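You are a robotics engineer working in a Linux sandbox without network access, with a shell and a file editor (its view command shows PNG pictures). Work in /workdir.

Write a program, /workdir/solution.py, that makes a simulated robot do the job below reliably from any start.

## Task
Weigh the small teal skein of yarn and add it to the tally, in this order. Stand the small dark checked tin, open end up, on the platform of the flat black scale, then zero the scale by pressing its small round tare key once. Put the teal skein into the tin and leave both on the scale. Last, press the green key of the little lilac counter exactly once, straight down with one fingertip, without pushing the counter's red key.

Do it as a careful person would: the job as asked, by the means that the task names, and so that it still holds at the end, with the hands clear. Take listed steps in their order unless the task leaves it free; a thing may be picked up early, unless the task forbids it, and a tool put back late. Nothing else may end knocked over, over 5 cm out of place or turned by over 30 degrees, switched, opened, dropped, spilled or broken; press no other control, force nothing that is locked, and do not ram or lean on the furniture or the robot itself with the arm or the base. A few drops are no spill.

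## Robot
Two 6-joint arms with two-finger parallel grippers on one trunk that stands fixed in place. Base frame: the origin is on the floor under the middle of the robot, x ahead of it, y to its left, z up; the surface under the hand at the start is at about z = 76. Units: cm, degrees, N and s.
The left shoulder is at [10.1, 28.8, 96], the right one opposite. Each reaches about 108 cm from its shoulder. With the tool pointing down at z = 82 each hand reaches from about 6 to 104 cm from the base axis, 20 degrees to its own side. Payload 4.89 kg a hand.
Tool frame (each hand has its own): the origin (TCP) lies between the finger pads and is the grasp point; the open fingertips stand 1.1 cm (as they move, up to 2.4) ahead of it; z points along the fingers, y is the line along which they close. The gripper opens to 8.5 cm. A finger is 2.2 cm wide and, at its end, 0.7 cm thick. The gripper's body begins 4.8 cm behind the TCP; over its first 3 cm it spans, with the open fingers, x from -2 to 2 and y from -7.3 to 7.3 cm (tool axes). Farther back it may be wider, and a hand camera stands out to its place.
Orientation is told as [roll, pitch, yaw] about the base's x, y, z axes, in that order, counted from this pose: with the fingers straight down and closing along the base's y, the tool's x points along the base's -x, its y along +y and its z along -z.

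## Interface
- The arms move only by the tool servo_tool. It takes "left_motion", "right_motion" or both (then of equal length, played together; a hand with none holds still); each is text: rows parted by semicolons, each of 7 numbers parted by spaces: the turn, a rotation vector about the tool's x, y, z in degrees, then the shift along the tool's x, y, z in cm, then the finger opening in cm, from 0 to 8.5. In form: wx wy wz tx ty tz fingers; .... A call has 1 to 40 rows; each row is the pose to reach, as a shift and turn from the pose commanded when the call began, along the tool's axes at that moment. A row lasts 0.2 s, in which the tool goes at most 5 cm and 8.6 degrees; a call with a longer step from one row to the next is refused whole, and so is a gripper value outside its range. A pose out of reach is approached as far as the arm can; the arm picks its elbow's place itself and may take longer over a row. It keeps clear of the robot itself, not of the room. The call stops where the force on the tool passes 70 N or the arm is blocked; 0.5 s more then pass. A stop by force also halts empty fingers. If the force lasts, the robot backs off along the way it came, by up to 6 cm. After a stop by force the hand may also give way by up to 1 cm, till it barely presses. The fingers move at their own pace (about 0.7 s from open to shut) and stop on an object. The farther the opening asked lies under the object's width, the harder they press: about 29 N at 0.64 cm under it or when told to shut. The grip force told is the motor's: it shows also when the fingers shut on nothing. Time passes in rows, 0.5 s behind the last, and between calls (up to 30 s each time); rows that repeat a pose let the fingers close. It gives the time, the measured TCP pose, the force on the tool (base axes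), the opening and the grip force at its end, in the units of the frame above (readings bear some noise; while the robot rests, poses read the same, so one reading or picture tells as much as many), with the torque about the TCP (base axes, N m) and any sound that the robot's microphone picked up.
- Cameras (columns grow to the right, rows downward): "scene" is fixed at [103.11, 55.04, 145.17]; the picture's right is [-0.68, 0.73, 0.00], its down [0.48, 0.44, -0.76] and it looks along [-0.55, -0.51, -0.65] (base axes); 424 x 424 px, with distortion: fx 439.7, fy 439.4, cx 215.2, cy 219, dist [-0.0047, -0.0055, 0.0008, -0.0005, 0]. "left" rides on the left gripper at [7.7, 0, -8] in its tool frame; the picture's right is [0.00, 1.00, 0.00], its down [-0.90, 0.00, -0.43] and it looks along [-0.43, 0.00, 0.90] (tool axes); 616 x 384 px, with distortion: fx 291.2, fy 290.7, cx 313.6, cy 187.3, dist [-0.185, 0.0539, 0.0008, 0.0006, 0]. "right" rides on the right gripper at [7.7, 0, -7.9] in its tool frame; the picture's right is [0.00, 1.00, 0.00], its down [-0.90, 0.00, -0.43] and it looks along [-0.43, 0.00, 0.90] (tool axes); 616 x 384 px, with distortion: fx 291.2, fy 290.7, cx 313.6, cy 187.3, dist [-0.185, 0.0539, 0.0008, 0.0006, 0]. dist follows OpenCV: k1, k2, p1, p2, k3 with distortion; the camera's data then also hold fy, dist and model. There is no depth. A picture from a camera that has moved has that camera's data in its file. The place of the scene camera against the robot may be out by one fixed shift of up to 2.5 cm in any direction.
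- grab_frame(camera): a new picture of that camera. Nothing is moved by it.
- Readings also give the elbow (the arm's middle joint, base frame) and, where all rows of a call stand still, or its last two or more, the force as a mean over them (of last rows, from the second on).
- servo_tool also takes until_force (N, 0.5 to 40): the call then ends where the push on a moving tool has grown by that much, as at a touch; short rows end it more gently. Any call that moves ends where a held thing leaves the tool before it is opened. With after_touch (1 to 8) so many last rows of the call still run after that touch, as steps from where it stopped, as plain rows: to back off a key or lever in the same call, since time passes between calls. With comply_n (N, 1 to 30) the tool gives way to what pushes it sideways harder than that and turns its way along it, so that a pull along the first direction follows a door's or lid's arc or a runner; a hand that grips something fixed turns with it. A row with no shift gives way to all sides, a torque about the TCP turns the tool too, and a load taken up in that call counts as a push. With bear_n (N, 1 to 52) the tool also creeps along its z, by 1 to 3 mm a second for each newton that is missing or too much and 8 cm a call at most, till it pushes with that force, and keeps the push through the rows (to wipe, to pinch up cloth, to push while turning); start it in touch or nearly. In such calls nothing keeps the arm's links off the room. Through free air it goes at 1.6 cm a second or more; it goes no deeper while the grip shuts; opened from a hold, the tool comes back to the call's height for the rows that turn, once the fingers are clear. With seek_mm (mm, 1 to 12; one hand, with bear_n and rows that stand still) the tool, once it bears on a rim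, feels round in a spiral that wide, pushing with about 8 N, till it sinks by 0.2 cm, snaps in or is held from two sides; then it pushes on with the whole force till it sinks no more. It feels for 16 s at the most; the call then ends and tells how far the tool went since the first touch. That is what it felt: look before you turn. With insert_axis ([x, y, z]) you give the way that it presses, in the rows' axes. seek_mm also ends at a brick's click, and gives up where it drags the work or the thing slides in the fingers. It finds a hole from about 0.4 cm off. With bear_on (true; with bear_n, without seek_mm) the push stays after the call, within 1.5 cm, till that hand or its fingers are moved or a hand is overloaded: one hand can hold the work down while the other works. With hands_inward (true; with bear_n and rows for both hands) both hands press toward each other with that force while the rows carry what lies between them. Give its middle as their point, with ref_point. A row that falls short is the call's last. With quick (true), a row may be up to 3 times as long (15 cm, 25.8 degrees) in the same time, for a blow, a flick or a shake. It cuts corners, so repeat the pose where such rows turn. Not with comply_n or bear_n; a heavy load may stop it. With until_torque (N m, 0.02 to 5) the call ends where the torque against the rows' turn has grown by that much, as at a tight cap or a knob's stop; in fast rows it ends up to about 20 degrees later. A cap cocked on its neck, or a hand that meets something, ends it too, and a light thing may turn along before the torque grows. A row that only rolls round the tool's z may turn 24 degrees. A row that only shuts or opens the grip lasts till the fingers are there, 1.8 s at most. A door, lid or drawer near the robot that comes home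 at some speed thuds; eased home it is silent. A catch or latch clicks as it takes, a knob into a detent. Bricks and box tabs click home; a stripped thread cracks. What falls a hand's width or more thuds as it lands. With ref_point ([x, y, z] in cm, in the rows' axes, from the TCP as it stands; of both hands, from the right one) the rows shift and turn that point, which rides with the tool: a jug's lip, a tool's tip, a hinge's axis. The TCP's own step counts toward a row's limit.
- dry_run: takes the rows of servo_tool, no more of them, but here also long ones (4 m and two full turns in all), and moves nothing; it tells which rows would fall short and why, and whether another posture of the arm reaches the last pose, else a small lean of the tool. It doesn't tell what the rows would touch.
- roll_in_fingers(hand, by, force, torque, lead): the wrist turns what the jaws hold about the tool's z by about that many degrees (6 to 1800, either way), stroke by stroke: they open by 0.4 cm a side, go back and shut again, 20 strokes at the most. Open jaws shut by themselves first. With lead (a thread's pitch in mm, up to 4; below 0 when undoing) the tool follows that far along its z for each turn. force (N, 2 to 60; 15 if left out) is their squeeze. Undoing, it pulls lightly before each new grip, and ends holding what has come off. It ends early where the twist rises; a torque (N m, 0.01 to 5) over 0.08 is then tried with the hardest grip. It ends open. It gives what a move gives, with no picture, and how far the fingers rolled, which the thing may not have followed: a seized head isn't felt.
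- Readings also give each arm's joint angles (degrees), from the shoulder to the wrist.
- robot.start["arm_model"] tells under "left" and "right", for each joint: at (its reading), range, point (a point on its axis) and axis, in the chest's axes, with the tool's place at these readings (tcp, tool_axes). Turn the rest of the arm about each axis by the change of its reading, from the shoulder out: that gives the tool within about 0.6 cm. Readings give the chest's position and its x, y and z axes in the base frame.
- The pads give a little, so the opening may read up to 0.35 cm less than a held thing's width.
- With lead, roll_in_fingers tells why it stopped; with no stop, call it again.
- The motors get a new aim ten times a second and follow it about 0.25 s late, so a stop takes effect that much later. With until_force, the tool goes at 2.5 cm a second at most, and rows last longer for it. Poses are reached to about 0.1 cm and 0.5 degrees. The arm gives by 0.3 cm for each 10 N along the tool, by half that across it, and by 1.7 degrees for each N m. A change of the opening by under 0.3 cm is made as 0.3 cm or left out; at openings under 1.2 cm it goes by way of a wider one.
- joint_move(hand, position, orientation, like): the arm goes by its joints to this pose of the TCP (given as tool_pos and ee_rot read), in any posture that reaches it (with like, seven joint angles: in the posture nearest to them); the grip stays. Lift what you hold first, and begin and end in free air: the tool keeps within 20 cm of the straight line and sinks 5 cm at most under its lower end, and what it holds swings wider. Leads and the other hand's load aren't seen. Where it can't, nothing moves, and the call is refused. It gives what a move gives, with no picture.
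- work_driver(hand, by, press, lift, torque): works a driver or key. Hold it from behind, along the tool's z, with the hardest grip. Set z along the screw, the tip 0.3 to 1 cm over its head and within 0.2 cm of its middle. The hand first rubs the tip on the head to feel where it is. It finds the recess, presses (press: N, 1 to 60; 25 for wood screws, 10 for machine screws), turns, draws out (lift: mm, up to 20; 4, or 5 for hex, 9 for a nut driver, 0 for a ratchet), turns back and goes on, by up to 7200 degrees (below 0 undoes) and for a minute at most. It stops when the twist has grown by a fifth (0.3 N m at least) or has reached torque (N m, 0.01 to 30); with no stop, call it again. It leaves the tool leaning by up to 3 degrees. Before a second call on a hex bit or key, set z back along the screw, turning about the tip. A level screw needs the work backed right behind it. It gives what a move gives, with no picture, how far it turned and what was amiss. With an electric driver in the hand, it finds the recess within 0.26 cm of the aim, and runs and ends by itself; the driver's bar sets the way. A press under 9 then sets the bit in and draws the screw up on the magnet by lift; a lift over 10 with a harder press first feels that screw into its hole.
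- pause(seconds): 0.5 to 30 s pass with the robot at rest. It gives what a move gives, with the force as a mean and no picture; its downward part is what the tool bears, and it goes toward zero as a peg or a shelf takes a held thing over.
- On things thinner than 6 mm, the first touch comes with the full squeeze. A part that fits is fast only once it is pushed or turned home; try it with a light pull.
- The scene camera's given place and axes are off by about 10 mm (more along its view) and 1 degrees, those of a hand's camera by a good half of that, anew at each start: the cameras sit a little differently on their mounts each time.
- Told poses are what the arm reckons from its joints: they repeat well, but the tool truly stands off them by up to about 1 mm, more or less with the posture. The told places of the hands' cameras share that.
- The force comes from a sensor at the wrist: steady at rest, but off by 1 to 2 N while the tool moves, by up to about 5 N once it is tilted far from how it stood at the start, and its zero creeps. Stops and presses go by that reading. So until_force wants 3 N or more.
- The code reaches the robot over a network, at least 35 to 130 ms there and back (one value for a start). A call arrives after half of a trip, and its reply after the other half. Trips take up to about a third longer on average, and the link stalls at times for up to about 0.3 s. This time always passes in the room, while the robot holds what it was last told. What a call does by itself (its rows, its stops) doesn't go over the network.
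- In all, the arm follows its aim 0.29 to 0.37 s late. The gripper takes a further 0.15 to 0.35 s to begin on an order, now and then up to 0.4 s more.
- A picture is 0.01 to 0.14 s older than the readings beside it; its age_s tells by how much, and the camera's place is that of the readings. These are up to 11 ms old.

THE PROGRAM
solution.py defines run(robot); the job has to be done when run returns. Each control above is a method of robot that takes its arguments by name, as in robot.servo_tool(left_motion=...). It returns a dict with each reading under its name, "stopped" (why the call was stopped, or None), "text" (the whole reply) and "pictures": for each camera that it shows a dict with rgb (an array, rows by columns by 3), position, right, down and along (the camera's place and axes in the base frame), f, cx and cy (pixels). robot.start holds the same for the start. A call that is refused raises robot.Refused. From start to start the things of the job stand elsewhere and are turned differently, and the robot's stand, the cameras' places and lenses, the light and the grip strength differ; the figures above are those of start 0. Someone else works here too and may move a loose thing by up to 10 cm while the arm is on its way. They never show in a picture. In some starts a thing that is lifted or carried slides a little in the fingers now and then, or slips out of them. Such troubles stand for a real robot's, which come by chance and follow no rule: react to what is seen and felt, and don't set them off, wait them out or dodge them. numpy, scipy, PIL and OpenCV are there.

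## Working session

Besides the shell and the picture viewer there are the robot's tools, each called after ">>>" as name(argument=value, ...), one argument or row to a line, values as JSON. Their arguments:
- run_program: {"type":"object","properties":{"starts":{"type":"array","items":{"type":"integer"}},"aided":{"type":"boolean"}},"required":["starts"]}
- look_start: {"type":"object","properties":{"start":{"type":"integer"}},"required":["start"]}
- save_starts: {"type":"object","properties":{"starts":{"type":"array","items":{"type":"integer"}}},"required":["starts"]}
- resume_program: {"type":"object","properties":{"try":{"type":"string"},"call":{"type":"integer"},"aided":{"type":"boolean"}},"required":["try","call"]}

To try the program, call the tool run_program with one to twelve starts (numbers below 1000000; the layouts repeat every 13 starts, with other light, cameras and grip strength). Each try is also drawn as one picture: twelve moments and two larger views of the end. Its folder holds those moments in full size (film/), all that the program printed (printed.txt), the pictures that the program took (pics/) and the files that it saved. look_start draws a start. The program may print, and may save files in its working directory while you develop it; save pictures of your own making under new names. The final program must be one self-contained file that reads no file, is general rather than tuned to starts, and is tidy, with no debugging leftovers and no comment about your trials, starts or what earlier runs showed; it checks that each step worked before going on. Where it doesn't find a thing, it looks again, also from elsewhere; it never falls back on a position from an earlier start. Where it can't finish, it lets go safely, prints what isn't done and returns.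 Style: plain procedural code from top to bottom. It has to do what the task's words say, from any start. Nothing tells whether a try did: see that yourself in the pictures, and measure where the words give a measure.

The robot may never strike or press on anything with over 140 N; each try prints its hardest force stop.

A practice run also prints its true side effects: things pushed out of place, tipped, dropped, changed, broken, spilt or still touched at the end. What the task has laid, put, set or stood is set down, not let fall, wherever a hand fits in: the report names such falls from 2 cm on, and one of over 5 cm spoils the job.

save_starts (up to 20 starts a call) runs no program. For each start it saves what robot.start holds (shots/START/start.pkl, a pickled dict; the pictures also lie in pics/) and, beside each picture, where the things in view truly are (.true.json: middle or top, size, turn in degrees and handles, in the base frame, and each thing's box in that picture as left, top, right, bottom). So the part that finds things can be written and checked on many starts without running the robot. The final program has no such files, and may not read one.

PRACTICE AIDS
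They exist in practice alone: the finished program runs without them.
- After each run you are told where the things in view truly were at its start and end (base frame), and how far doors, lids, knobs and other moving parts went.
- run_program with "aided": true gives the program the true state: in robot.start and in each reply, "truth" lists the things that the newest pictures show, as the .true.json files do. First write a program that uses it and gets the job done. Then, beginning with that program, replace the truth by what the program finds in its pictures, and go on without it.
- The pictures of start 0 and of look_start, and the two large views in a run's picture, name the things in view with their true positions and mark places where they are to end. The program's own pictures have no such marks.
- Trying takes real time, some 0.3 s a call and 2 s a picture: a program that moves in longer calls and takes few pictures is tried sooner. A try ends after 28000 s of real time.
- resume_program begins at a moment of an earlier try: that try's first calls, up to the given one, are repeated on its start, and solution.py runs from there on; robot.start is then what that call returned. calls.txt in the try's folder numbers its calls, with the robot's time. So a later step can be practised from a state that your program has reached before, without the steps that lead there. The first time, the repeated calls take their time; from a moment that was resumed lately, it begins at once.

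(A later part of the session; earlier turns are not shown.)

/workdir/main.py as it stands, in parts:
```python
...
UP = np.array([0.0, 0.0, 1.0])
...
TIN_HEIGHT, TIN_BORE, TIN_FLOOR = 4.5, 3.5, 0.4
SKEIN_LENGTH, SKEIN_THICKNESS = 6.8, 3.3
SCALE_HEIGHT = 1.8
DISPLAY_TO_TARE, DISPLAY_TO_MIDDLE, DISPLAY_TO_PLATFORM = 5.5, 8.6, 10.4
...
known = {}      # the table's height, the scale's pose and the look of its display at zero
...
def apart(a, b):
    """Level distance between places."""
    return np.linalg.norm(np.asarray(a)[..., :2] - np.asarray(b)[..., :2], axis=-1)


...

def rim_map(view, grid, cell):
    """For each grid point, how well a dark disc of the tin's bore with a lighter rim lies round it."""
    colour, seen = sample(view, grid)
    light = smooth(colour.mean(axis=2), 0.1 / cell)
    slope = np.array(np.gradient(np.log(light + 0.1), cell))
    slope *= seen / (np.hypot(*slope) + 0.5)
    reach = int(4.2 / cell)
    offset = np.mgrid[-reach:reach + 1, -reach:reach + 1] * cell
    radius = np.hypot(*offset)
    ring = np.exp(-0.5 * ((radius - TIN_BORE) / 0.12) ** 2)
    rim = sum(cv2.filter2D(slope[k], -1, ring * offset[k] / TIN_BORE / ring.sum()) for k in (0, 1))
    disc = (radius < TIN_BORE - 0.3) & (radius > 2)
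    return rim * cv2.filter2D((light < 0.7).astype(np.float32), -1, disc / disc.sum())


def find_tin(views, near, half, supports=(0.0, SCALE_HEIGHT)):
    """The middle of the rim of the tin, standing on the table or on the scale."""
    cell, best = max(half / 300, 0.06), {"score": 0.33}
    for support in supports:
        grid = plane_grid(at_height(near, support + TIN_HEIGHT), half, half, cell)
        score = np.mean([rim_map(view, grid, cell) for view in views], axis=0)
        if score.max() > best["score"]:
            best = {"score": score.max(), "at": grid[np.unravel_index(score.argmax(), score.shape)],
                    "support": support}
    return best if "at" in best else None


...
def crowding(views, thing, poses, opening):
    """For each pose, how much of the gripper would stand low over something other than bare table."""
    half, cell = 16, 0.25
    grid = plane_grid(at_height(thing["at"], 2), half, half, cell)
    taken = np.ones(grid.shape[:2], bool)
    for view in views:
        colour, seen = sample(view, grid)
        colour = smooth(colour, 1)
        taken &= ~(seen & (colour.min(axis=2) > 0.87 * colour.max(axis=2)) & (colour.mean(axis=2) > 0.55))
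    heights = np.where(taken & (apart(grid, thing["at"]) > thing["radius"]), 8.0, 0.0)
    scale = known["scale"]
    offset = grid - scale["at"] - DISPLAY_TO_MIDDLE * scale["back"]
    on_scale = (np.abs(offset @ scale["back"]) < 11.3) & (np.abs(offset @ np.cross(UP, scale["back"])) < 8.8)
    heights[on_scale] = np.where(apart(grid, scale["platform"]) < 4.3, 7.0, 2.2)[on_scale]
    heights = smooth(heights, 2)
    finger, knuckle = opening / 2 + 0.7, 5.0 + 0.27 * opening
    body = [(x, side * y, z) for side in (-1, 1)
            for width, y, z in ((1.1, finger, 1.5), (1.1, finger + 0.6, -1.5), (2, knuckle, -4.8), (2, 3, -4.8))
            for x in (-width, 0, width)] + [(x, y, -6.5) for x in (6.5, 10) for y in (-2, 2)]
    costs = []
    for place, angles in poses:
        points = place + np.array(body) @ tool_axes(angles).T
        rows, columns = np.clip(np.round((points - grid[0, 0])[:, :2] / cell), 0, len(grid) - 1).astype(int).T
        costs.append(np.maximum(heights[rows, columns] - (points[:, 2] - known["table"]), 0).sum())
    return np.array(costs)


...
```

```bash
for _n,_t in(('find_tin','pin tin'),('find_skein','mini skein'),('find_scale','yarn scale tare button'),('find_counter','count key'),('fit_mount',None),('pick_tin',None),('pick_skein',None),('push_key',None)): _wrap(_n,_t)
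_tv=take_view
def take_view(robot,hand):
    v=_tv(robot,hand); st=[x.name for x in _tb.extract_stack()[:-1] if x.name not in('w','look_from_two_sides','locate')]
    _LOG.append(dict(tag=st[-1],hand=hand,pic={k:x for k,x in v.items() if k!='colour'},truth=dict(_T),mount=mounts.get(hand),table=known['table'])); return v
_sf=same_figures
def same_figures(a,b):
    _p('same_figures',round(float(cv2.matchTemplate(a,b[4:-4,4:-4],cv2.TM_CCOEFF_NORMED).max()),3),'table',round(known['table'],2)); return _sf(a,b)
def run(robot):
    try: _run(_R(robot))
    finally:
        _pk.dump(_LOG,open('log.pkl','wb')); open('trace.txt','w').write('\n'.join(_out)+'\n')
E
cat > off.py <<'E'
import pickle,glob,sys,time,numpy as np,cv2
import main as M
np.set_printoptions(precision=2,suppress=True,linewidth=200)
class F:
    def __init__(s,e): s.e=e
    def pause(s,seconds):
        e=s.e
        if 'read' in e: return e['read']
        h=e['hand']; p=e['pic']
        return {h+'_tool_pos':p['tcp'],h+'_gripper_width':p['gap'],h+'_ee_rot':M.Rotation.from_matrix(p['tool']@np.diag([-1,1,-1])).as_euler('ZYX',degrees=True)[::-1]}
    def grab_frame(s,camera): return {'pictures':{camera:s.e['pic']}}
def view(e): return M.take_view(F(e),e['hand'])
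def sh(v): return v and str({k:(round(float(x),2) if np.isscalar(x) else x) for k,x in v.items() if k not in('views','marks')}).replace('array','')
def load(d,i):
    L=pickle.load(open(d+'/log.pkl','rb')); e=L[i[-1]]; M.known['table']=e['table']; M.mounts.clear()
    if e['mount'] is not None: M.mounts[e['hand']]=e['mount']
    return [view(L[k]) for k in i]
if __name__=='__main__':
  for d in sorted(glob.glob('runs/003*')):
    L=pickle.load(open(d+'/log.pkl','rb')); M.known['table']=76.; M.mounts.clear()
    T={t['name']:t for e in L[:1] for t in e['truth'] if 'top' not in t}
    V=lambda tag,h='right':[view(e) for e in L if e['tag']==tag and e['hand']==h]
    print(d,[(n,T[n]['centre']) for n in('pin tin','mini skein','yarn scale tare button','count key')],T['mini skein']['yaw'])
    c=V('cal'); s=M.find_scale(c[:1],[60,0],45); print(sh(s))
    M.mounts['right']=M.fit_mount(c,s['at']); print(M.mounts)
    for f in(M.find_tin,M.find_skein,M.find_counter):
        t=time.time(); print(f.__name__,sh(f([c[0],c[4]],[60,0],45)),round(time.time()-t,1))
    print('tin',sh(M.find_tin(V('tin_lo')[-1:],T['pin tin']['centre'],8)),sh(M.find_tin(V('tin_on'),s['platform'],18)),sh(M.find_tin(V('sk_done'),s['platform'],18)))
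    print(sh(M.find_scale(V('tare_before'),s['at'],10)))
E
python3 off.py
```

```text
runs/003_start0 [('pin tin', [53.9, 21.1, 78.2]), ('mini skein', [54.3, 8.7, 77.6]), ('yarn scale tare button', [66.4, -9.4, 77.9]), ('count key', [72.2, 29.9, 78.6])] -13.0
{'at': ([66.6 , -3.98, 77.8 ]), 'tare': ([66.7 , -9.26, 78.1 ]), 'back': ([ 1.  ,  0.02, -0.  ]), 'platform': ([77.  , -3.78, 77.8 ])}
{'right': array([-0.07, -0.  , -1.2 ,  0.16,  0.27,  0.16])}
find_tin {'score': 0.62, 'at': ([53.85, 21.  , 80.5 ]), 'support': 0.0} 0.5
find_skein {'size': 763.0, 'at': ([54.39,  8.62, 77.39]), 'axis': ([-0.98,  0.21,  0.  ]), 'length': 7.13} 0.1
find_counter {'at': ([72.07, 29.65, 78.9 ]), 'back': ([ 1., -0.,  0.]), 'display': ([75.11, 27.74, 78.2 ])} 0.2
tin {'score': 0.67, 'at': ([54.06, 20.96, 80.5 ]), 'support': 0.0} {'score': 0.47, 'at': ([77.54, -3.84, 80.5 ]), 'support': 0.0} {'score': 0.45, 'at': ([77.72, -3.9 , 80.5 ]), 'support': 0.0}
{'at': ([66.43, -4.07, 77.8 ]), 'tare': ([66.44, -9.53, 78.1 ]), 'back': ([ 1.,  0., -0.]), 'platform': ([76.83, -4.05, 77.8 ])}
runs/003_start1 [('pin tin', [50.8, 16.8, 78.2]), ('mini skein', [41.4, 2.2, 77.6]), ('yarn scale tare button', [56.4, -15.6, 77.9]), ('count key', [62.2, 23.7, 78.6])] -176.0
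{'at': ([56.7 , -9.98, 77.8 ]), 'tare': ([ 56.84, -15.24,  78.1 ]), 'back': ([ 1.  ,  0.03, -0.  ]), 'platform': ([67.1, -9.7, 77.8])}
{'right': array([-0.21,  0.07, -0.91,  0.22,  0.17,  0.07])}
find_tin {'score': 0.65, 'at': ([50.7, 16.8, 80.5]), 'support': 0.0} 0.5
find_skein None 0.1
find_counter {'at': ([61.99, 23.69, 78.9 ]), 'back': ([ 1.  ,  0.01, -0.  ]), 'display': ([65.05, 21.8 , 78.2 ])} 0.2
tin {'score': 0.68, 'at': ([50.84, 16.78, 80.5 ]), 'support': 0.0} {'score': 0.52, 'at': ([ 66.8 , -10.06,  82.3 ]), 'support': 1.8} {'score': 0.56, 'at': ([ 66.86, -10.06,  82.3 ]), 'support': 1.8}
{'at': ([ 56.33, -10.07,  77.8 ]), 'tare': ([ 56.4 , -15.59,  78.1 ]), 'back': ([ 1.  ,  0.01, -0.  ]), 'platform': ([66.73, -9.95, 77.8 ])}
runs/003_start4 [('pin tin', [61.5, 21.9, 78.2]), ('mini skein', [51.2, 14.4, 77.6]), ('yarn scale tare button', [66.4, -5.4, 77.9]), ('count key', [72.2, 33.9, 78.6])] -122.0
{'at': ([66.6,  0.3, 77.8]), 'tare': ([66.6 , -5.12, 78.1 ]), 'back': ([ 1.,  0., -0.]), 'platform': ([77. ,  0.3, 77.8])}
{'right': array([ 0.05, -0.06,  0.16,  0.14, -0.33,  0.02])}
find_tin {'score': 0.68, 'at': ([61.65, 22.05, 80.5 ]), 'support': 0.0} 0.5
find_skein {'size': 835.0, 'at': ([51.16, 14.44, 77.79]), 'axis': ([0.52, 0.85, 0.  ]), 'length': 7.3} 0.1
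find_counter {'at': ([72.46, 34.04, 78.9 ]), 'back': ([ 1.  , -0.01,  0.  ]), 'display': ([75.49, 32.08, 78.2 ])} 0.2
tin {'score': 0.67, 'at': ([61.54, 21.94, 80.5 ]), 'support': 0.0} {'score': 0.49, 'at': ([77.36,  0.18, 80.5 ]), 'support': 0.0} {'score': 0.61, 'at': ([76.7 ,  0.12, 82.3 ]), 'support': 1.8}
{'at': ([66.47,  0.17, 77.8 ]), 'tare': ([66.45, -5.35, 78.1 ]), 'back': ([ 1., -0.,  0.]), 'platform': ([76.87,  0.13, 77.8 ])}
runs/003_start5 [('pin tin', [48.5, 14.8, 78.2]), ('mini skein', [65.8, 1.1, 77.6]), ('yarn scale tare button', [61.4, -17.2, 77.9]), ('count key', [67.2, 22.1, 78.6])] -167.0
{'at': ([ 61.5 , -12.15,  77.8 ]), 'tare': ([ 61.48, -17.61,  78.1 ]), 'back': ([ 1., -0.,  0.]), 'platform': ([ 71.9 , -12.19,  77.8 ])}
{'right': array([-0.11, -0.09, -0.24, -0.09,  0.56,  0.  ])}
find_tin {'score': 0.67, 'at': ([48.45, 14.85, 80.5 ]), 'support': 0.0} 0.5
find_skein {'size': 830.0, 'at': ([65.58,  1.07, 77.78]), 'axis': ([-0.97, -0.25,  0.  ]), 'length': 7.32} 0.1
find_counter {'at': ([67.13, 22.14, 78.9 ]), 'back': ([ 1.  ,  0.01, -0.  ]), 'display': ([70.19, 20.24, 78.2 ])} 0.3
tin {'score': 0.67, 'at': ([48.54, 14.78, 80.5 ]), 'support': 0.0} {'score': 0.55, 'at': ([ 71.72, -11.77,  82.3 ]), 'support': 1.8} {'score': 0.54, 'at': ([ 71.78, -11.71,  82.3 ]), 'support': 1.8}
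{'at': ([ 61.35, -11.67,  77.8 ]), 'tare': ([ 61.39, -17.23,  78.1 ]), 'back': ([ 1.  ,  0.01, -0.  ]), 'platform': ([ 71.75, -11.6 ,  77.8 ])}
```

```bash
cd /workdir; python3 - <<'E'
s=open('main.py').read()
s=s.replace('''def rim_map(''','''def over_scale(points, margin=0.0):
    scale = known["scale"]
    offset = points - scale["at"] - DISPLAY_TO_MIDDLE * scale["back"]
    return ((np.abs(offset @ scale["back"]) < SCALE_LENGTH / 2 + margin)
            & (np.abs(offset @ np.cross(UP, scale["back"])) < SCALE_WIDTH / 2 + margin))


def rim_map(''')
s=s.replace("SCALE_HEIGHT = 1.8","SCALE_LENGTH, SCALE_WIDTH, SCALE_HEIGHT = 22.0, 17.0, 1.8")
s=s.replace("((radius - TIN_BORE) / 0.12)","((radius - TIN_BORE + 0.06) / 0.12)")
s=s.replace('''for view in views], axis=0)
        if score.max()''','''for view in views], axis=0)
        score *= over_scale(grid) == (support > 0)
        if score.max()''')
s=s.replace('''    scale = known["scale"]
    offset = grid - scale["at"] - DISPLAY_TO_MIDDLE * scale["back"]
    on_scale = (np.abs(offset @ scale["back"]) < 11.3) & (np.abs(offset @ np.cross(UP, scale["back"])) < 8.8)
    heights[on_scale] = np.where(apart(grid, scale["platform"]) < 4.3, 7.0, 2.2)[on_scale]
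''','''    heights[over_scale(grid, 0.3)] = SCALE_HEIGHT + 0.4
    heights[apart(grid, known["scale"]["platform"]) < 4.3] = SCALE_HEIGHT + TIN_HEIGHT + 0.7
''')
open('main.py','w').write(s)
E
cat main.py dev.py > solution.py
```

```text
(no output)
```

>>> run_program(
  starts=[4,7],
  aided=true,
)

```text
start 4: the program ran to its end; ended at 283 s after 239 calls; force stops 0; side effects: none; picture: runs/006_start4/film.png
truly, at the start (base frame, cm): pin tin middle [61.5, 21.9, 78.2], turned 80.0 degrees; yarn scale pan top [76.8, 0.1, 77.8], turned -90.0 degrees; yarn scale tare button middle [66.4, -5.4, 77.9], slid to -0.0 (shut 0.0, open 0.2); mini skein middle [51.2, 14.4, 77.6], turned -122.0 degrees; pin tin top [61.5, 21.9, 76.4], turned 80.0 degrees; count key middle [72.2, 33.9, 78.6], slid to -0.0 (shut 0.0, open 0.3); zero key middle [72.2, 30.1, 78.6], slid to -0.0 (shut 0.0, open 0.3); knitting mill crank middle [63.0, 45.8, 93.7], turned to 0.0 degrees (shut 0.0, open 360.0); needle ring middle [63.0, 62.0, 100.0], turned to 0.0 degrees (shut 0.0, open 360.0); yarn ball middle [57.0, 40.0, 79.9], turned -145.0 degrees; row counter middle [73.3, 32.1, 77.1], turned -90.0 degrees; winder core middle [55.5, -25.5, 79.2], turned to 0.0 degrees (shut 0.0, open 360.0); yarn scale middle [75.0, 0.1, 76.9], turned -90.0 degrees; crochet hook middle [75.3, 20.1, 76.5], turned -80.0 degrees; ball winder crank middle [49.4, -36.0, 83.2], turned to 0.0 degrees (shut 0.0, open 360.0); back shaft knob middle [91.8, 62.8, 90.6], slid to -0.0 (shut 0.0, open 3.5)
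truly, at the end (base frame, cm): pin tin middle [76.8, 0.1, 80.0], turned 80.0 degrees; yarn scale pan top [76.8, 0.1, 77.8], turned -90.0 degrees; yarn scale tare button middle [66.4, -5.4, 77.9], slid to -0.0 (shut 0.0, open 0.2); mini skein middle [76.8, 0.0, 81.6], turned 101.0 degrees; pin tin top [76.8, 0.1, 78.2], turned 80.0 degrees; count key middle [72.2, 33.9, 78.6], slid to -0.0 (shut 0.0, open 0.3); zero key middle [72.2, 30.1, 78.6], slid to -0.0 (shut 0.0, open 0.3); knitting mill crank middle [63.0, 45.8, 93.7], turned to 0.0 degrees (shut 0.0, open 360.0); row counter middle [73.3, 32.1, 77.1], turned -90.0 degrees; yarn ball middle [57.0, 40.0, 79.9], turned -145.0 degrees; crochet hook middle [75.3, 20.1, 76.5], turned -80.0 degrees; ball winder crank middle [49.4, -36.0, 83.2], turned to 0.0 degrees (shut 0.0, open 360.0); back shaft knob middle [91.8, 62.8, 90.6], slid to -0.0 (shut 0.0, open 3.5); front shaft knob middle [95.2, 61.4, 90.6], slid to -0.0 (shut 0.0, open 3.5); winder core middle [55.5, -25.5, 79.2], turned to 0.0 degrees (shut 0.0, open 360.0); loom beater middle [102.0, 62.1, 92.4], turned to 0.0 degrees (shut 0.0, open 32.0)
truly, parts that move: yarn scale tare button slides from 0 (shut) to 2 (open) mm: -0 at the start, -0 to 2 on the way, -0 at the end; count key slides from 0 (shut) to 3 (open) mm: -0 at the start, -0 to 3 on the way, -0 at the end; zero key slides from 0 (shut) to 3 (open) mm: -0 at the start, -0 to -0 on the way, -0 at the end; knitting mill crank turns from 0 (shut) to 360 (open) degrees: 0 at the start, 0 to 0 on the way, 0 at the end; needle ring turns from 0 (shut) to 360 (open) degrees: 0 at the start, 0 to 0 on the way, 0 at the end; winder core turns from 0 (shut) to 360 (open) degrees: 0 at the start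, 0 to 0 on the way, 0 at the end; ball winder crank turns from 0 (shut) to 360 (open) degrees: 0 at the start, 0 to 0 on the way, 0 at the end; back shaft knob slides from 0 (shut) to 35 (open) mm: -0 at the start, -0 to -0 on the way, -0 at the end
Done: the skein is weighed in the tin and counted.

start 7: the program ran to its end; ended at 215 s after 189 calls; force stops 0; side effects: none; picture: runs/006_start7/film.png
truly, at the start (base frame, cm): pin tin middle [49.7, 19.0, 78.2], turned 153.0 degrees; yarn scale pan top [71.8, -4.7, 77.8], turned -90.0 degrees; yarn scale tare button middle [61.4, -10.2, 77.9], slid to -0.0 (shut 0.0, open 0.2); mini skein middle [74.4, 8.6, 77.6], turned 28.0 degrees; pin tin top [49.7, 19.0, 76.4], turned 153.0 degrees; count key middle [67.2, 29.1, 78.6], slid to -0.0 (shut 0.0, open 0.3); zero key middle [67.2, 25.3, 78.6], slid to -0.0 (shut 0.0, open 0.3); knitting mill crank middle [58.0, 40.8, 93.7], turned to 0.0 degrees (shut 0.0, open 360.0); needle ring middle [58.0, 57.0, 100.0], turned to 0.0 degrees (shut 0.0, open 360.0); yarn ball middle [52.0, 35.0, 79.9], turned -145.0 degrees; yarn scale middle [70.0, -4.7, 76.9], turned -90.0 degrees; row counter middle [68.3, 27.3, 77.1], turned -90.0 degrees; winder core middle [50.5, -30.5, 79.2], turned to 0.0 degrees (shut 0.0, open 360.0); crochet hook middle [70.3, 15.3, 76.5], turned -80.0 degrees; ball winder crank middle [44.4, -41.0, 83.2], turned to 0.0 degrees (shut 0.0, open 360.0); back shaft knob middle [86.8, 58.0, 90.6], slid to -0.0 (shut 0.0, open 3.5)
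truly, at the end (base frame, cm): pin tin middle [71.9, -4.7, 80.0], turned 153.0 degrees; yarn scale pan top [71.8, -4.7, 77.8], turned -90.0 degrees; yarn scale tare button middle [61.4, -10.2, 77.9], slid to -0.0 (shut 0.0, open 0.2); mini skein middle [81.9, 12.9, 77.6], turned 28.0 degrees; pin tin top [71.9, -4.7, 78.2], turned 153.0 degrees; count key middle [67.2, 29.1, 78.6], slid to -0.0 (shut 0.0, open 0.3); zero key middle [67.2, 25.3, 78.6], slid to -0.0 (shut 0.0, open 0.3); yarn scale middle [70.0, -4.7, 76.9], turned -90.0 degrees; knitting mill crank middle [58.0, 40.8, 93.7], turned to 0.0 degrees (shut 0.0, open 360.0); crochet hook middle [70.3, 15.3, 76.5], turned -80.0 degrees; needle ring middle [58.0, 57.0, 100.0], turned to 0.0 degrees (shut 0.0, open 360.0); row counter middle [68.3, 27.3, 77.1], turned -90.0 degrees; yarn ball middle [52.0, 35.0, 79.9], turned -145.0 degrees; carder crank middle [95.0, -22.9, 87.0], turned to 0.0 degrees (shut 0.0, open 360.0); winder core middle [50.5, -30.5, 79.2], turned to 0.0 degrees (shut 0.0, open 360.0)
truly, parts that move: yarn scale tare button slides from 0 (shut) to 2 (open) mm: -0 at the start, -0 to 2 on the way, -0 at the end; count key slides from 0 (shut) to 3 (open) mm: -0 at the start, -0 to -0 on the way, -0 at the end; zero key slides from 0 (shut) to 3 (open) mm: -0 at the start, -0 to -0 on the way, -0 at the end; knitting mill crank turns from 0 (shut) to 360 (open) degrees: 0 at the start, 0 to 0 on the way, 0 at the end; needle ring turns from 0 (shut) to 360 (open) degrees: 0 at the start, 0 to 0 on the way, 0 at the end; winder core turns from 0 (shut) to 360 (open) degrees: 0 at the start, 0 to 0 on the way, 0 at the end; ball winder crank turns from 0 (shut) to 360 (open) degrees: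 0 at the start, 0 to 0 on the way, 0 at the end; back shaft knob slides from 0 (shut) to 35 (open) mm: -0 at the start, -0 to -0 on the way, -0 at the end
Stopped: the skein was not found. Not done: put the skein into the tin; press the green key.
```

```bash
cd /workdir; grep -v "mv look\|mv park\|mv bring\|find_scale" runs/006_start4/trace.txt | cut -c1-200; echo; grep -v "mv \|find_scale" runs/006_start7/trace.txt | cut -c1-200
```

```text
fit_mount #8 [ 0.11 -0.    0.22  0.31 -0.53 -0.04] 
find_tin #14 {'score': 0.65, 'at': ([61.6 , 21.9 , 80.52]), 'support': 0.0} TRUE [61.5, 21.9, 78.2] yaw 80.0 tilt 0
find_tin #16 {'score': 0.63, 'at': ([61.48, 21.9 , 80.52]), 'support': 0.0} TRUE [61.5, 21.9, 78.2] yaw 80.0 tilt 0
  mv pick_tin right [61.49, 21.91, 90.01] [0.0, 0.1, 29.9] F [0.0, 0.1, 0.4] w 8.51 0.0 t 70.1  
  mv pick_tin right [61.51, 21.9, 84.16] [0.0, 0.1, 29.8] F [-0.1, 0.2, -0.2] w 8.51 0.2 t 71.3  
find_tin #17 {'score': 0.68, 'at': ([61.52, 21.94, 80.52]), 'support': 0.0} TRUE [61.5, 21.9, 78.2] yaw 80.0 tilt 0
  mv pick_tin right [61.54, 21.93, 82.63] [0.0, 0.0, 30.3] F [0.4, -0.2, 0.1] w 8.51 0.0 t 73.4  
  mv pick_tin right [61.54, 21.93, 78.6] [0.0, 0.0, 29.8] F [0.3, 0.2, -0.2] w 8.51 0.1 t 76.5  
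  mv set_fingers right [61.53, 21.93, 78.62] [0.0, 0.0, 29.8] F [-0.1, 0.0, 0.1] w 7.55 24.5 t 78.6  
pick_tin #17 True 
  mv set_tin_down right [61.55, 21.95, 82.79] [0.0, 0.0, 29.8] F [0.8, 0.2, -0.8] w 7.55 23.7 t 80.0  
  mv set_tin_down right [76.83, 0.12, 82.88] [0.0, 0.0, 29.8] F [-0.1, 0.1, -0.6] w 7.55 23.9 t 83.5  
  mv set_tin_down right [76.82, 0.14, 80.42] [0.0, 0.0, 29.8] F [-0.2, 0.1, 0.8] w 7.55 24.3 t 86.7 STOP stopped in row 13 (right hand): the force on the tool changed by as much as was asked; the comm
  mv set_fingers right [76.82, 0.13, 80.41] [0.0, 0.0, 29.8] F [-0.4, -0.1, 0.0] w 8.51 0.0 t 88.0  
  mv stand_tin_on_scale right [76.79, 0.21, 90.03] [0.0, 0.0, 29.8] F [-0.6, -0.1, -0.5] w 8.51 0.0 t 89.6  
find_tin #21 {'score': 0.54, 'at': ([76.76,  0.08, 82.32]), 'support': 1.8} TRUE [76.8, 0.1, 80.0] yaw 80.0 tilt 0
same_figures 0.247 table 76.02
  mv zero_scale right [66.38, -5.33, 90.04] [-0.1, 0.1, 0.0] F [0.3, -0.1, 0.4] w 8.51 0.0 t 108.1  
  mv zero_scale right [66.38, -5.33, 85.08] [-0.1, -0.2, 0.1] F [0.0, 0.6, -0.1] w 8.51 0.0 t 109.2  
  mv set_fingers right [66.38, -5.34, 85.1] [0.0, -0.2, 0.1] F [-0.1, 0.6, -0.1] w 0.0 20.0 t 112.4  
  mv zero_scale right [66.42, -5.33, 81.88] [-0.1, -0.2, 0.1] F [0.2, 0.3, -0.2] w 0.0 20.1 t 113.6  
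  mv push_key right [66.42, -5.33, 80.95] [0.0, -0.2, 0.1] F [-0.2, 0.1, -0.1] w 0.0 20.3 t 114.9  
  mv push_key right [66.4, -5.33, 80.19] [0.0, -0.2, 0.1] F [-1.4, -0.7, 5.2] w 0.0 15.0 t 116.3  HEARD click
  mv push_key right [66.41, -5.32, 83.95] [0.0, -0.2, 0.1] F [-0.1, 0.0, -0.4] w 0.0 20.0 t 117.7  
push_key #24 True 
same_figures 0.994 table 76.02
find_tin #28 {'score': 0.53, 'at': ([76.73,  0.11, 82.32]), 'support': 1.8} TRUE [76.8, 0.1, 80.0] yaw 80.0 tilt 0
find_skein #30 {'size': 817.0, 'at': ([51.16, 14.38, 77.52]), 'axis': ([0.52, 0.85, 0.  ]), 'length': 7.32} TRUE [51.2, 14.4, 77.6] yaw -122.0 tilt 0
find_skein #32 {'size': 5530.0, 'at': ([51.16, 14.33, 77.61]), 'axis': ([0.52, 0.85, 0.  ]), 'length': 7.38} TRUE [51.2, 14.4, 77.6] yaw -122.0 tilt 0
  mv pick_skein right [52.25, 16.1, 90.05] [-0.2, 25.0, 58.9] F [-1.2, -0.1, 2.0] w 8.48 0.1 t 145.3  
  mv pick_skein right [52.23, 15.99, 83.97] [-0.2, 25.1, 58.4] F [-0.7, 0.1, 1.8] w 8.48 0.1 t 146.7  
pick_skein #33 False 
  mv set_fingers right [52.22, 15.99, 83.99] [-0.2, 25.1, 58.4] F [-0.6, -0.4, 1.7] w 8.48 0.1 t 148.9  
  mv put_skein_in_tin right [52.23, 15.99, 89.95] [-0.2, 25.0, 58.4] F [-0.9, -0.9, 1.0] w 8.48 0.0 t 150.9  
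find_tin #35 {'score': 0.54, 'at': ([76.79,  0.11, 82.32]), 'support': 1.8} TRUE [76.8, 0.1, 80.0] yaw 80.0 tilt 0
find_skein #37 {'size': 5927.0, 'at': ([55.5 ,  8.46, 77.68]), 'axis': ([0.54, 0.84, 0.  ]), 'length': 7.28} TRUE [55.6, 8.5, 77.6] yaw -123.0 tilt 0
  mv pick_skein right [56.64, 10.22, 90.06] [-0.1, 25.1, 57.3] F [-1.2, -0.4, 1.8] w 8.48 0.1 t 167.3  
  mv pick_skein right [56.57, 10.17, 83.97] [-0.2, 25.2, 57.3] F [-0.5, 0.1, 2.0] w 8.48 0.1 t 168.7  
  mv set_fingers right [56.56, 10.15, 83.95] [0.1, 25.0, 57.4] F [-0.8, -0.3, 1.7] w 5.2 0.0 t 171.5  
  mv pick_skein right [56.62, 10.16, 78.91] [0.1, 25.0, 57.4] F [-1.0, -0.5, 2.0] w 5.2 0.2 t 175.2  
  mv set_fingers right [56.61, 10.17, 79.02] [0.1, 25.0, 57.4] F [-0.8, -0.4, 2.0] w 2.4 12.4 t 177.5  
pick_skein #38 {'middle': ([1.32, 0.  , 1.98]), 'end': ([0.91, 0.  , 0.42]), 'release': (90.0, -57, 0)} 
  mv lower_skein_into_tin right [56.51, 10.15, 89.58] [0.1, 25.0, 57.4] F [-0.1, -0.4, 1.4] w 2.4 13.0 t 179.5  
  mv lower_skein_into_tin right [76.84, -0.67, 89.66] [-0.2, -56.9, 89.9] F [-1.3, 0.5, -3.1] w 2.4 12.5 t 183.0  
  mv lower_skein_into_tin right [76.8, -0.73, 89.66] [-0.1, -56.8, 89.9] F [-1.3, 0.4, -3.4] w 2.4 12.0 t 184.0  
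  mv lower_skein_into_tin right [76.79, -0.63, 83.94] [-0.1, -56.9, 89.9] F [-1.3, 0.7, -1.9] w 2.4 12.6 t 189.6 STOP stopped in row 25 (right hand): the force on the tool changed by as much as was as
  mv set_fingers right [76.79, -0.63, 83.94] [-0.1, -56.9, 89.8] F [-1.4, 0.4, -2.6] w 4.64 0.0 t 191.2  
  mv put_skein_in_tin right [76.77, -0.58, 89.91] [-0.1, -56.9, 89.8] F [-1.0, 0.5, -2.8] w 4.64 0.0 t 193.2  
find_tin #40 {'score': 0.58, 'at': ([76.79,  0.11, 82.32]), 'support': 1.8} TRUE [76.8, 0.1, 80.0] yaw 80.0 tilt 0
find_skein #42 {'size': 6062.0, 'at': ([76.98, -0.09, 82.27]), 'axis': ([-1.  , -0.04,  0.  ]), 'length': 5.85} TRUE [76.8, 0.0, 81.6] yaw 101.0 tilt 90
same_figures 0.211 table 76.02
find_counter #46 {'at': ([72.3 , 33.71, 78.92]), 'back': ([ 1.  , -0.01,  0.  ]), 'display': ([75.33, 31.77, 78.22])} TRUE [72.2, 33.9, 78.6] yaw None tilt None
fit_mount #55 [ 0.1  -0.36  0.41  0.09 -0.19  0.2 ] 
find_counter #57 {'at': ([72.19, 33.85, 78.88]), 'back': ([ 1.  , -0.01,  0.  ]), 'display': ([75.22, 31.94, 78.18])} TRUE [72.2, 33.9, 78.6] yaw None tilt None
  mv count_once left [72.17, 29.26, 89.96] [0.3, -0.1, 0.1] F [0.5, 0.4, -0.2] w 8.51 0.1 t 267.8  
  mv count_once left [72.21, 29.22, 85.02] [-0.4, 0.2, 0.1] F [-0.1, 0.3, -0.4] w 8.51 0.1 t 268.9  
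find_counter #58 {'at': ([72.18, 33.8 , 78.88]), 'back': ([ 1.  , -0.01,  0.  ]), 'display': ([75.21, 31.9 , 78.18])} TRUE [72.2, 33.9, 78.6] yaw None tilt None
  mv count_once left [72.15, 29.2, 81.51] [0.2, -0.1, -0.4] F [0.2, 0.2, 0.6] w 8.51 0.0 t 271.4  
  mv push_key left [72.16, 29.22, 80.5] [0.2, -0.1, -0.4] F [0.0, -0.4, -0.1] w 8.51 0.0 t 272.7  
  mv push_key left [72.25, 29.15, 79.62] [0.6, -0.2, -0.4] F [-0.6, 0.2, 4.3] w 8.51 0.1 t 274.1  HEARD click
  mv push_key left [72.24, 29.22, 79.53] [0.8, -0.2, -0.3] F [-2.3, 1.1, 7.0] w 8.56 0.5 t 275.0  
  mv push_key left [72.23, 29.23, 83.27] [0.1, 0.0, -0.3] F [-0.8, 0.1, -0.6] w 8.51 0.1 t 276.4  
push_key #58 True 
find_counter #60 {'at': ([72.19, 33.83, 78.88]), 'back': ([ 1.  , -0.01,  0.  ]), 'display': ([75.22, 31.92, 78.18])} TRUE [72.2, 33.9, 78.6] yaw None tilt None
same_figures 0.603 table 75.98
  mv let_go left [72.16, 36.37, 100.98] [0.0, -0.1, -0.3] F [0.0, 1.1, -0.7] w 8.51 0.0 t 283.4  

fit_mount #8 [-0.28  0.14  0.5   0.07 -0.37  0.59] 
find_tin #14 {'score': 0.65, 'at': ([49.6 , 19.05, 80.52]), 'support': 0.0} TRUE [49.7, 19.0, 78.2] yaw 153.0 tilt 0
find_tin #16 {'score': 0.66, 'at': ([49.72, 19.05, 80.52]), 'support': 0.0} TRUE [49.7, 19.0, 78.2] yaw 153.0 tilt 0
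find_tin #17 {'score': 0.68, 'at': ([49.7 , 19.09, 80.52]), 'support': 0.0} TRUE [49.7, 19.0, 78.2] yaw 153.0 tilt 0
pick_tin #17 True 
find_tin #21 {'score': 0.53, 'at': ([71.86, -4.61, 82.32]), 'support': 1.8} TRUE [71.9, -4.7, 80.0] yaw 153.0 tilt 0
same_figures 0.239 table 76.02
push_key #24 True 
same_figures 0.997 table 76.02
find_tin #28 {'score': 0.52, 'at': ([71.8 , -4.63, 82.32]), 'support': 1.8} TRUE [71.9, -4.7, 80.0] yaw 153.0 tilt 0
find_skein #30 {'size': 767.0, 'at': ([74.1 ,  8.66, 77.63]), 'axis': ([-0.87, -0.49,  0.  ]), 'length': 7.15} TRUE [74.4, 8.6, 77.6] yaw 28.0 tilt 0
find_skein #32 {'size': 5183.0, 'at': ([74.13,  8.62, 77.81]), 'axis': ([-0.87, -0.49,  0.  ]), 'length': 7.32} TRUE [74.4, 8.6, 77.6] yaw 28.0 tilt 0
  dry right hand would fall short: row 2, 3 (row 2: joint 3 at its end (1 is at the shoulder); short by 4.1 cm and 14.0 degrees; another posture of the arm 
  dry right hand would fall short: row 2 (row 2: joint 3 at its end (1 is at the shoulder); short by 2.1 cm and 6.0 degrees; another posture of the arm reac
pick_skein #33 False 
find_tin #35 {'score': 0.54, 'at': ([71.8 , -4.57, 82.32]), 'support': 1.8} TRUE [71.9, -4.7, 80.0] yaw 153.0 tilt 0
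find_skein #37 None TRUE [81.9, 12.9, 77.6] yaw 28.0 tilt 0
find_skein #39 {'size': 774.0, 'at': ([81.7 , 13.05, 77.52]), 'axis': ([-0.87, -0.49,  0.  ]), 'length': 7.2} TRUE [81.9, 12.9, 77.6] yaw 28.0 tilt 0
find_skein #41 None TRUE [81.9, 12.9, 77.6] yaw 28.0 tilt 0
find_skein #43 None TRUE [81.9, 12.9, 77.6] yaw 28.0 tilt 0
find_skein #45 None TRUE [81.9, 12.9, 77.6] yaw 28.0 tilt 0
find_skein #47 None TRUE [81.9, 12.9, 77.6] yaw 28.0 tilt 0
find_skein #49 {'size': 772.0, 'at': ([81.69, 13.03, 77.52]), 'axis': ([-0.87, -0.49,  0.  ]), 'length': 7.13} TRUE [81.9, 12.9, 77.6] yaw 28.0 tilt 0
find_skein #51 None TRUE [81.9, 12.9, 77.6] yaw 28.0 tilt 0
```

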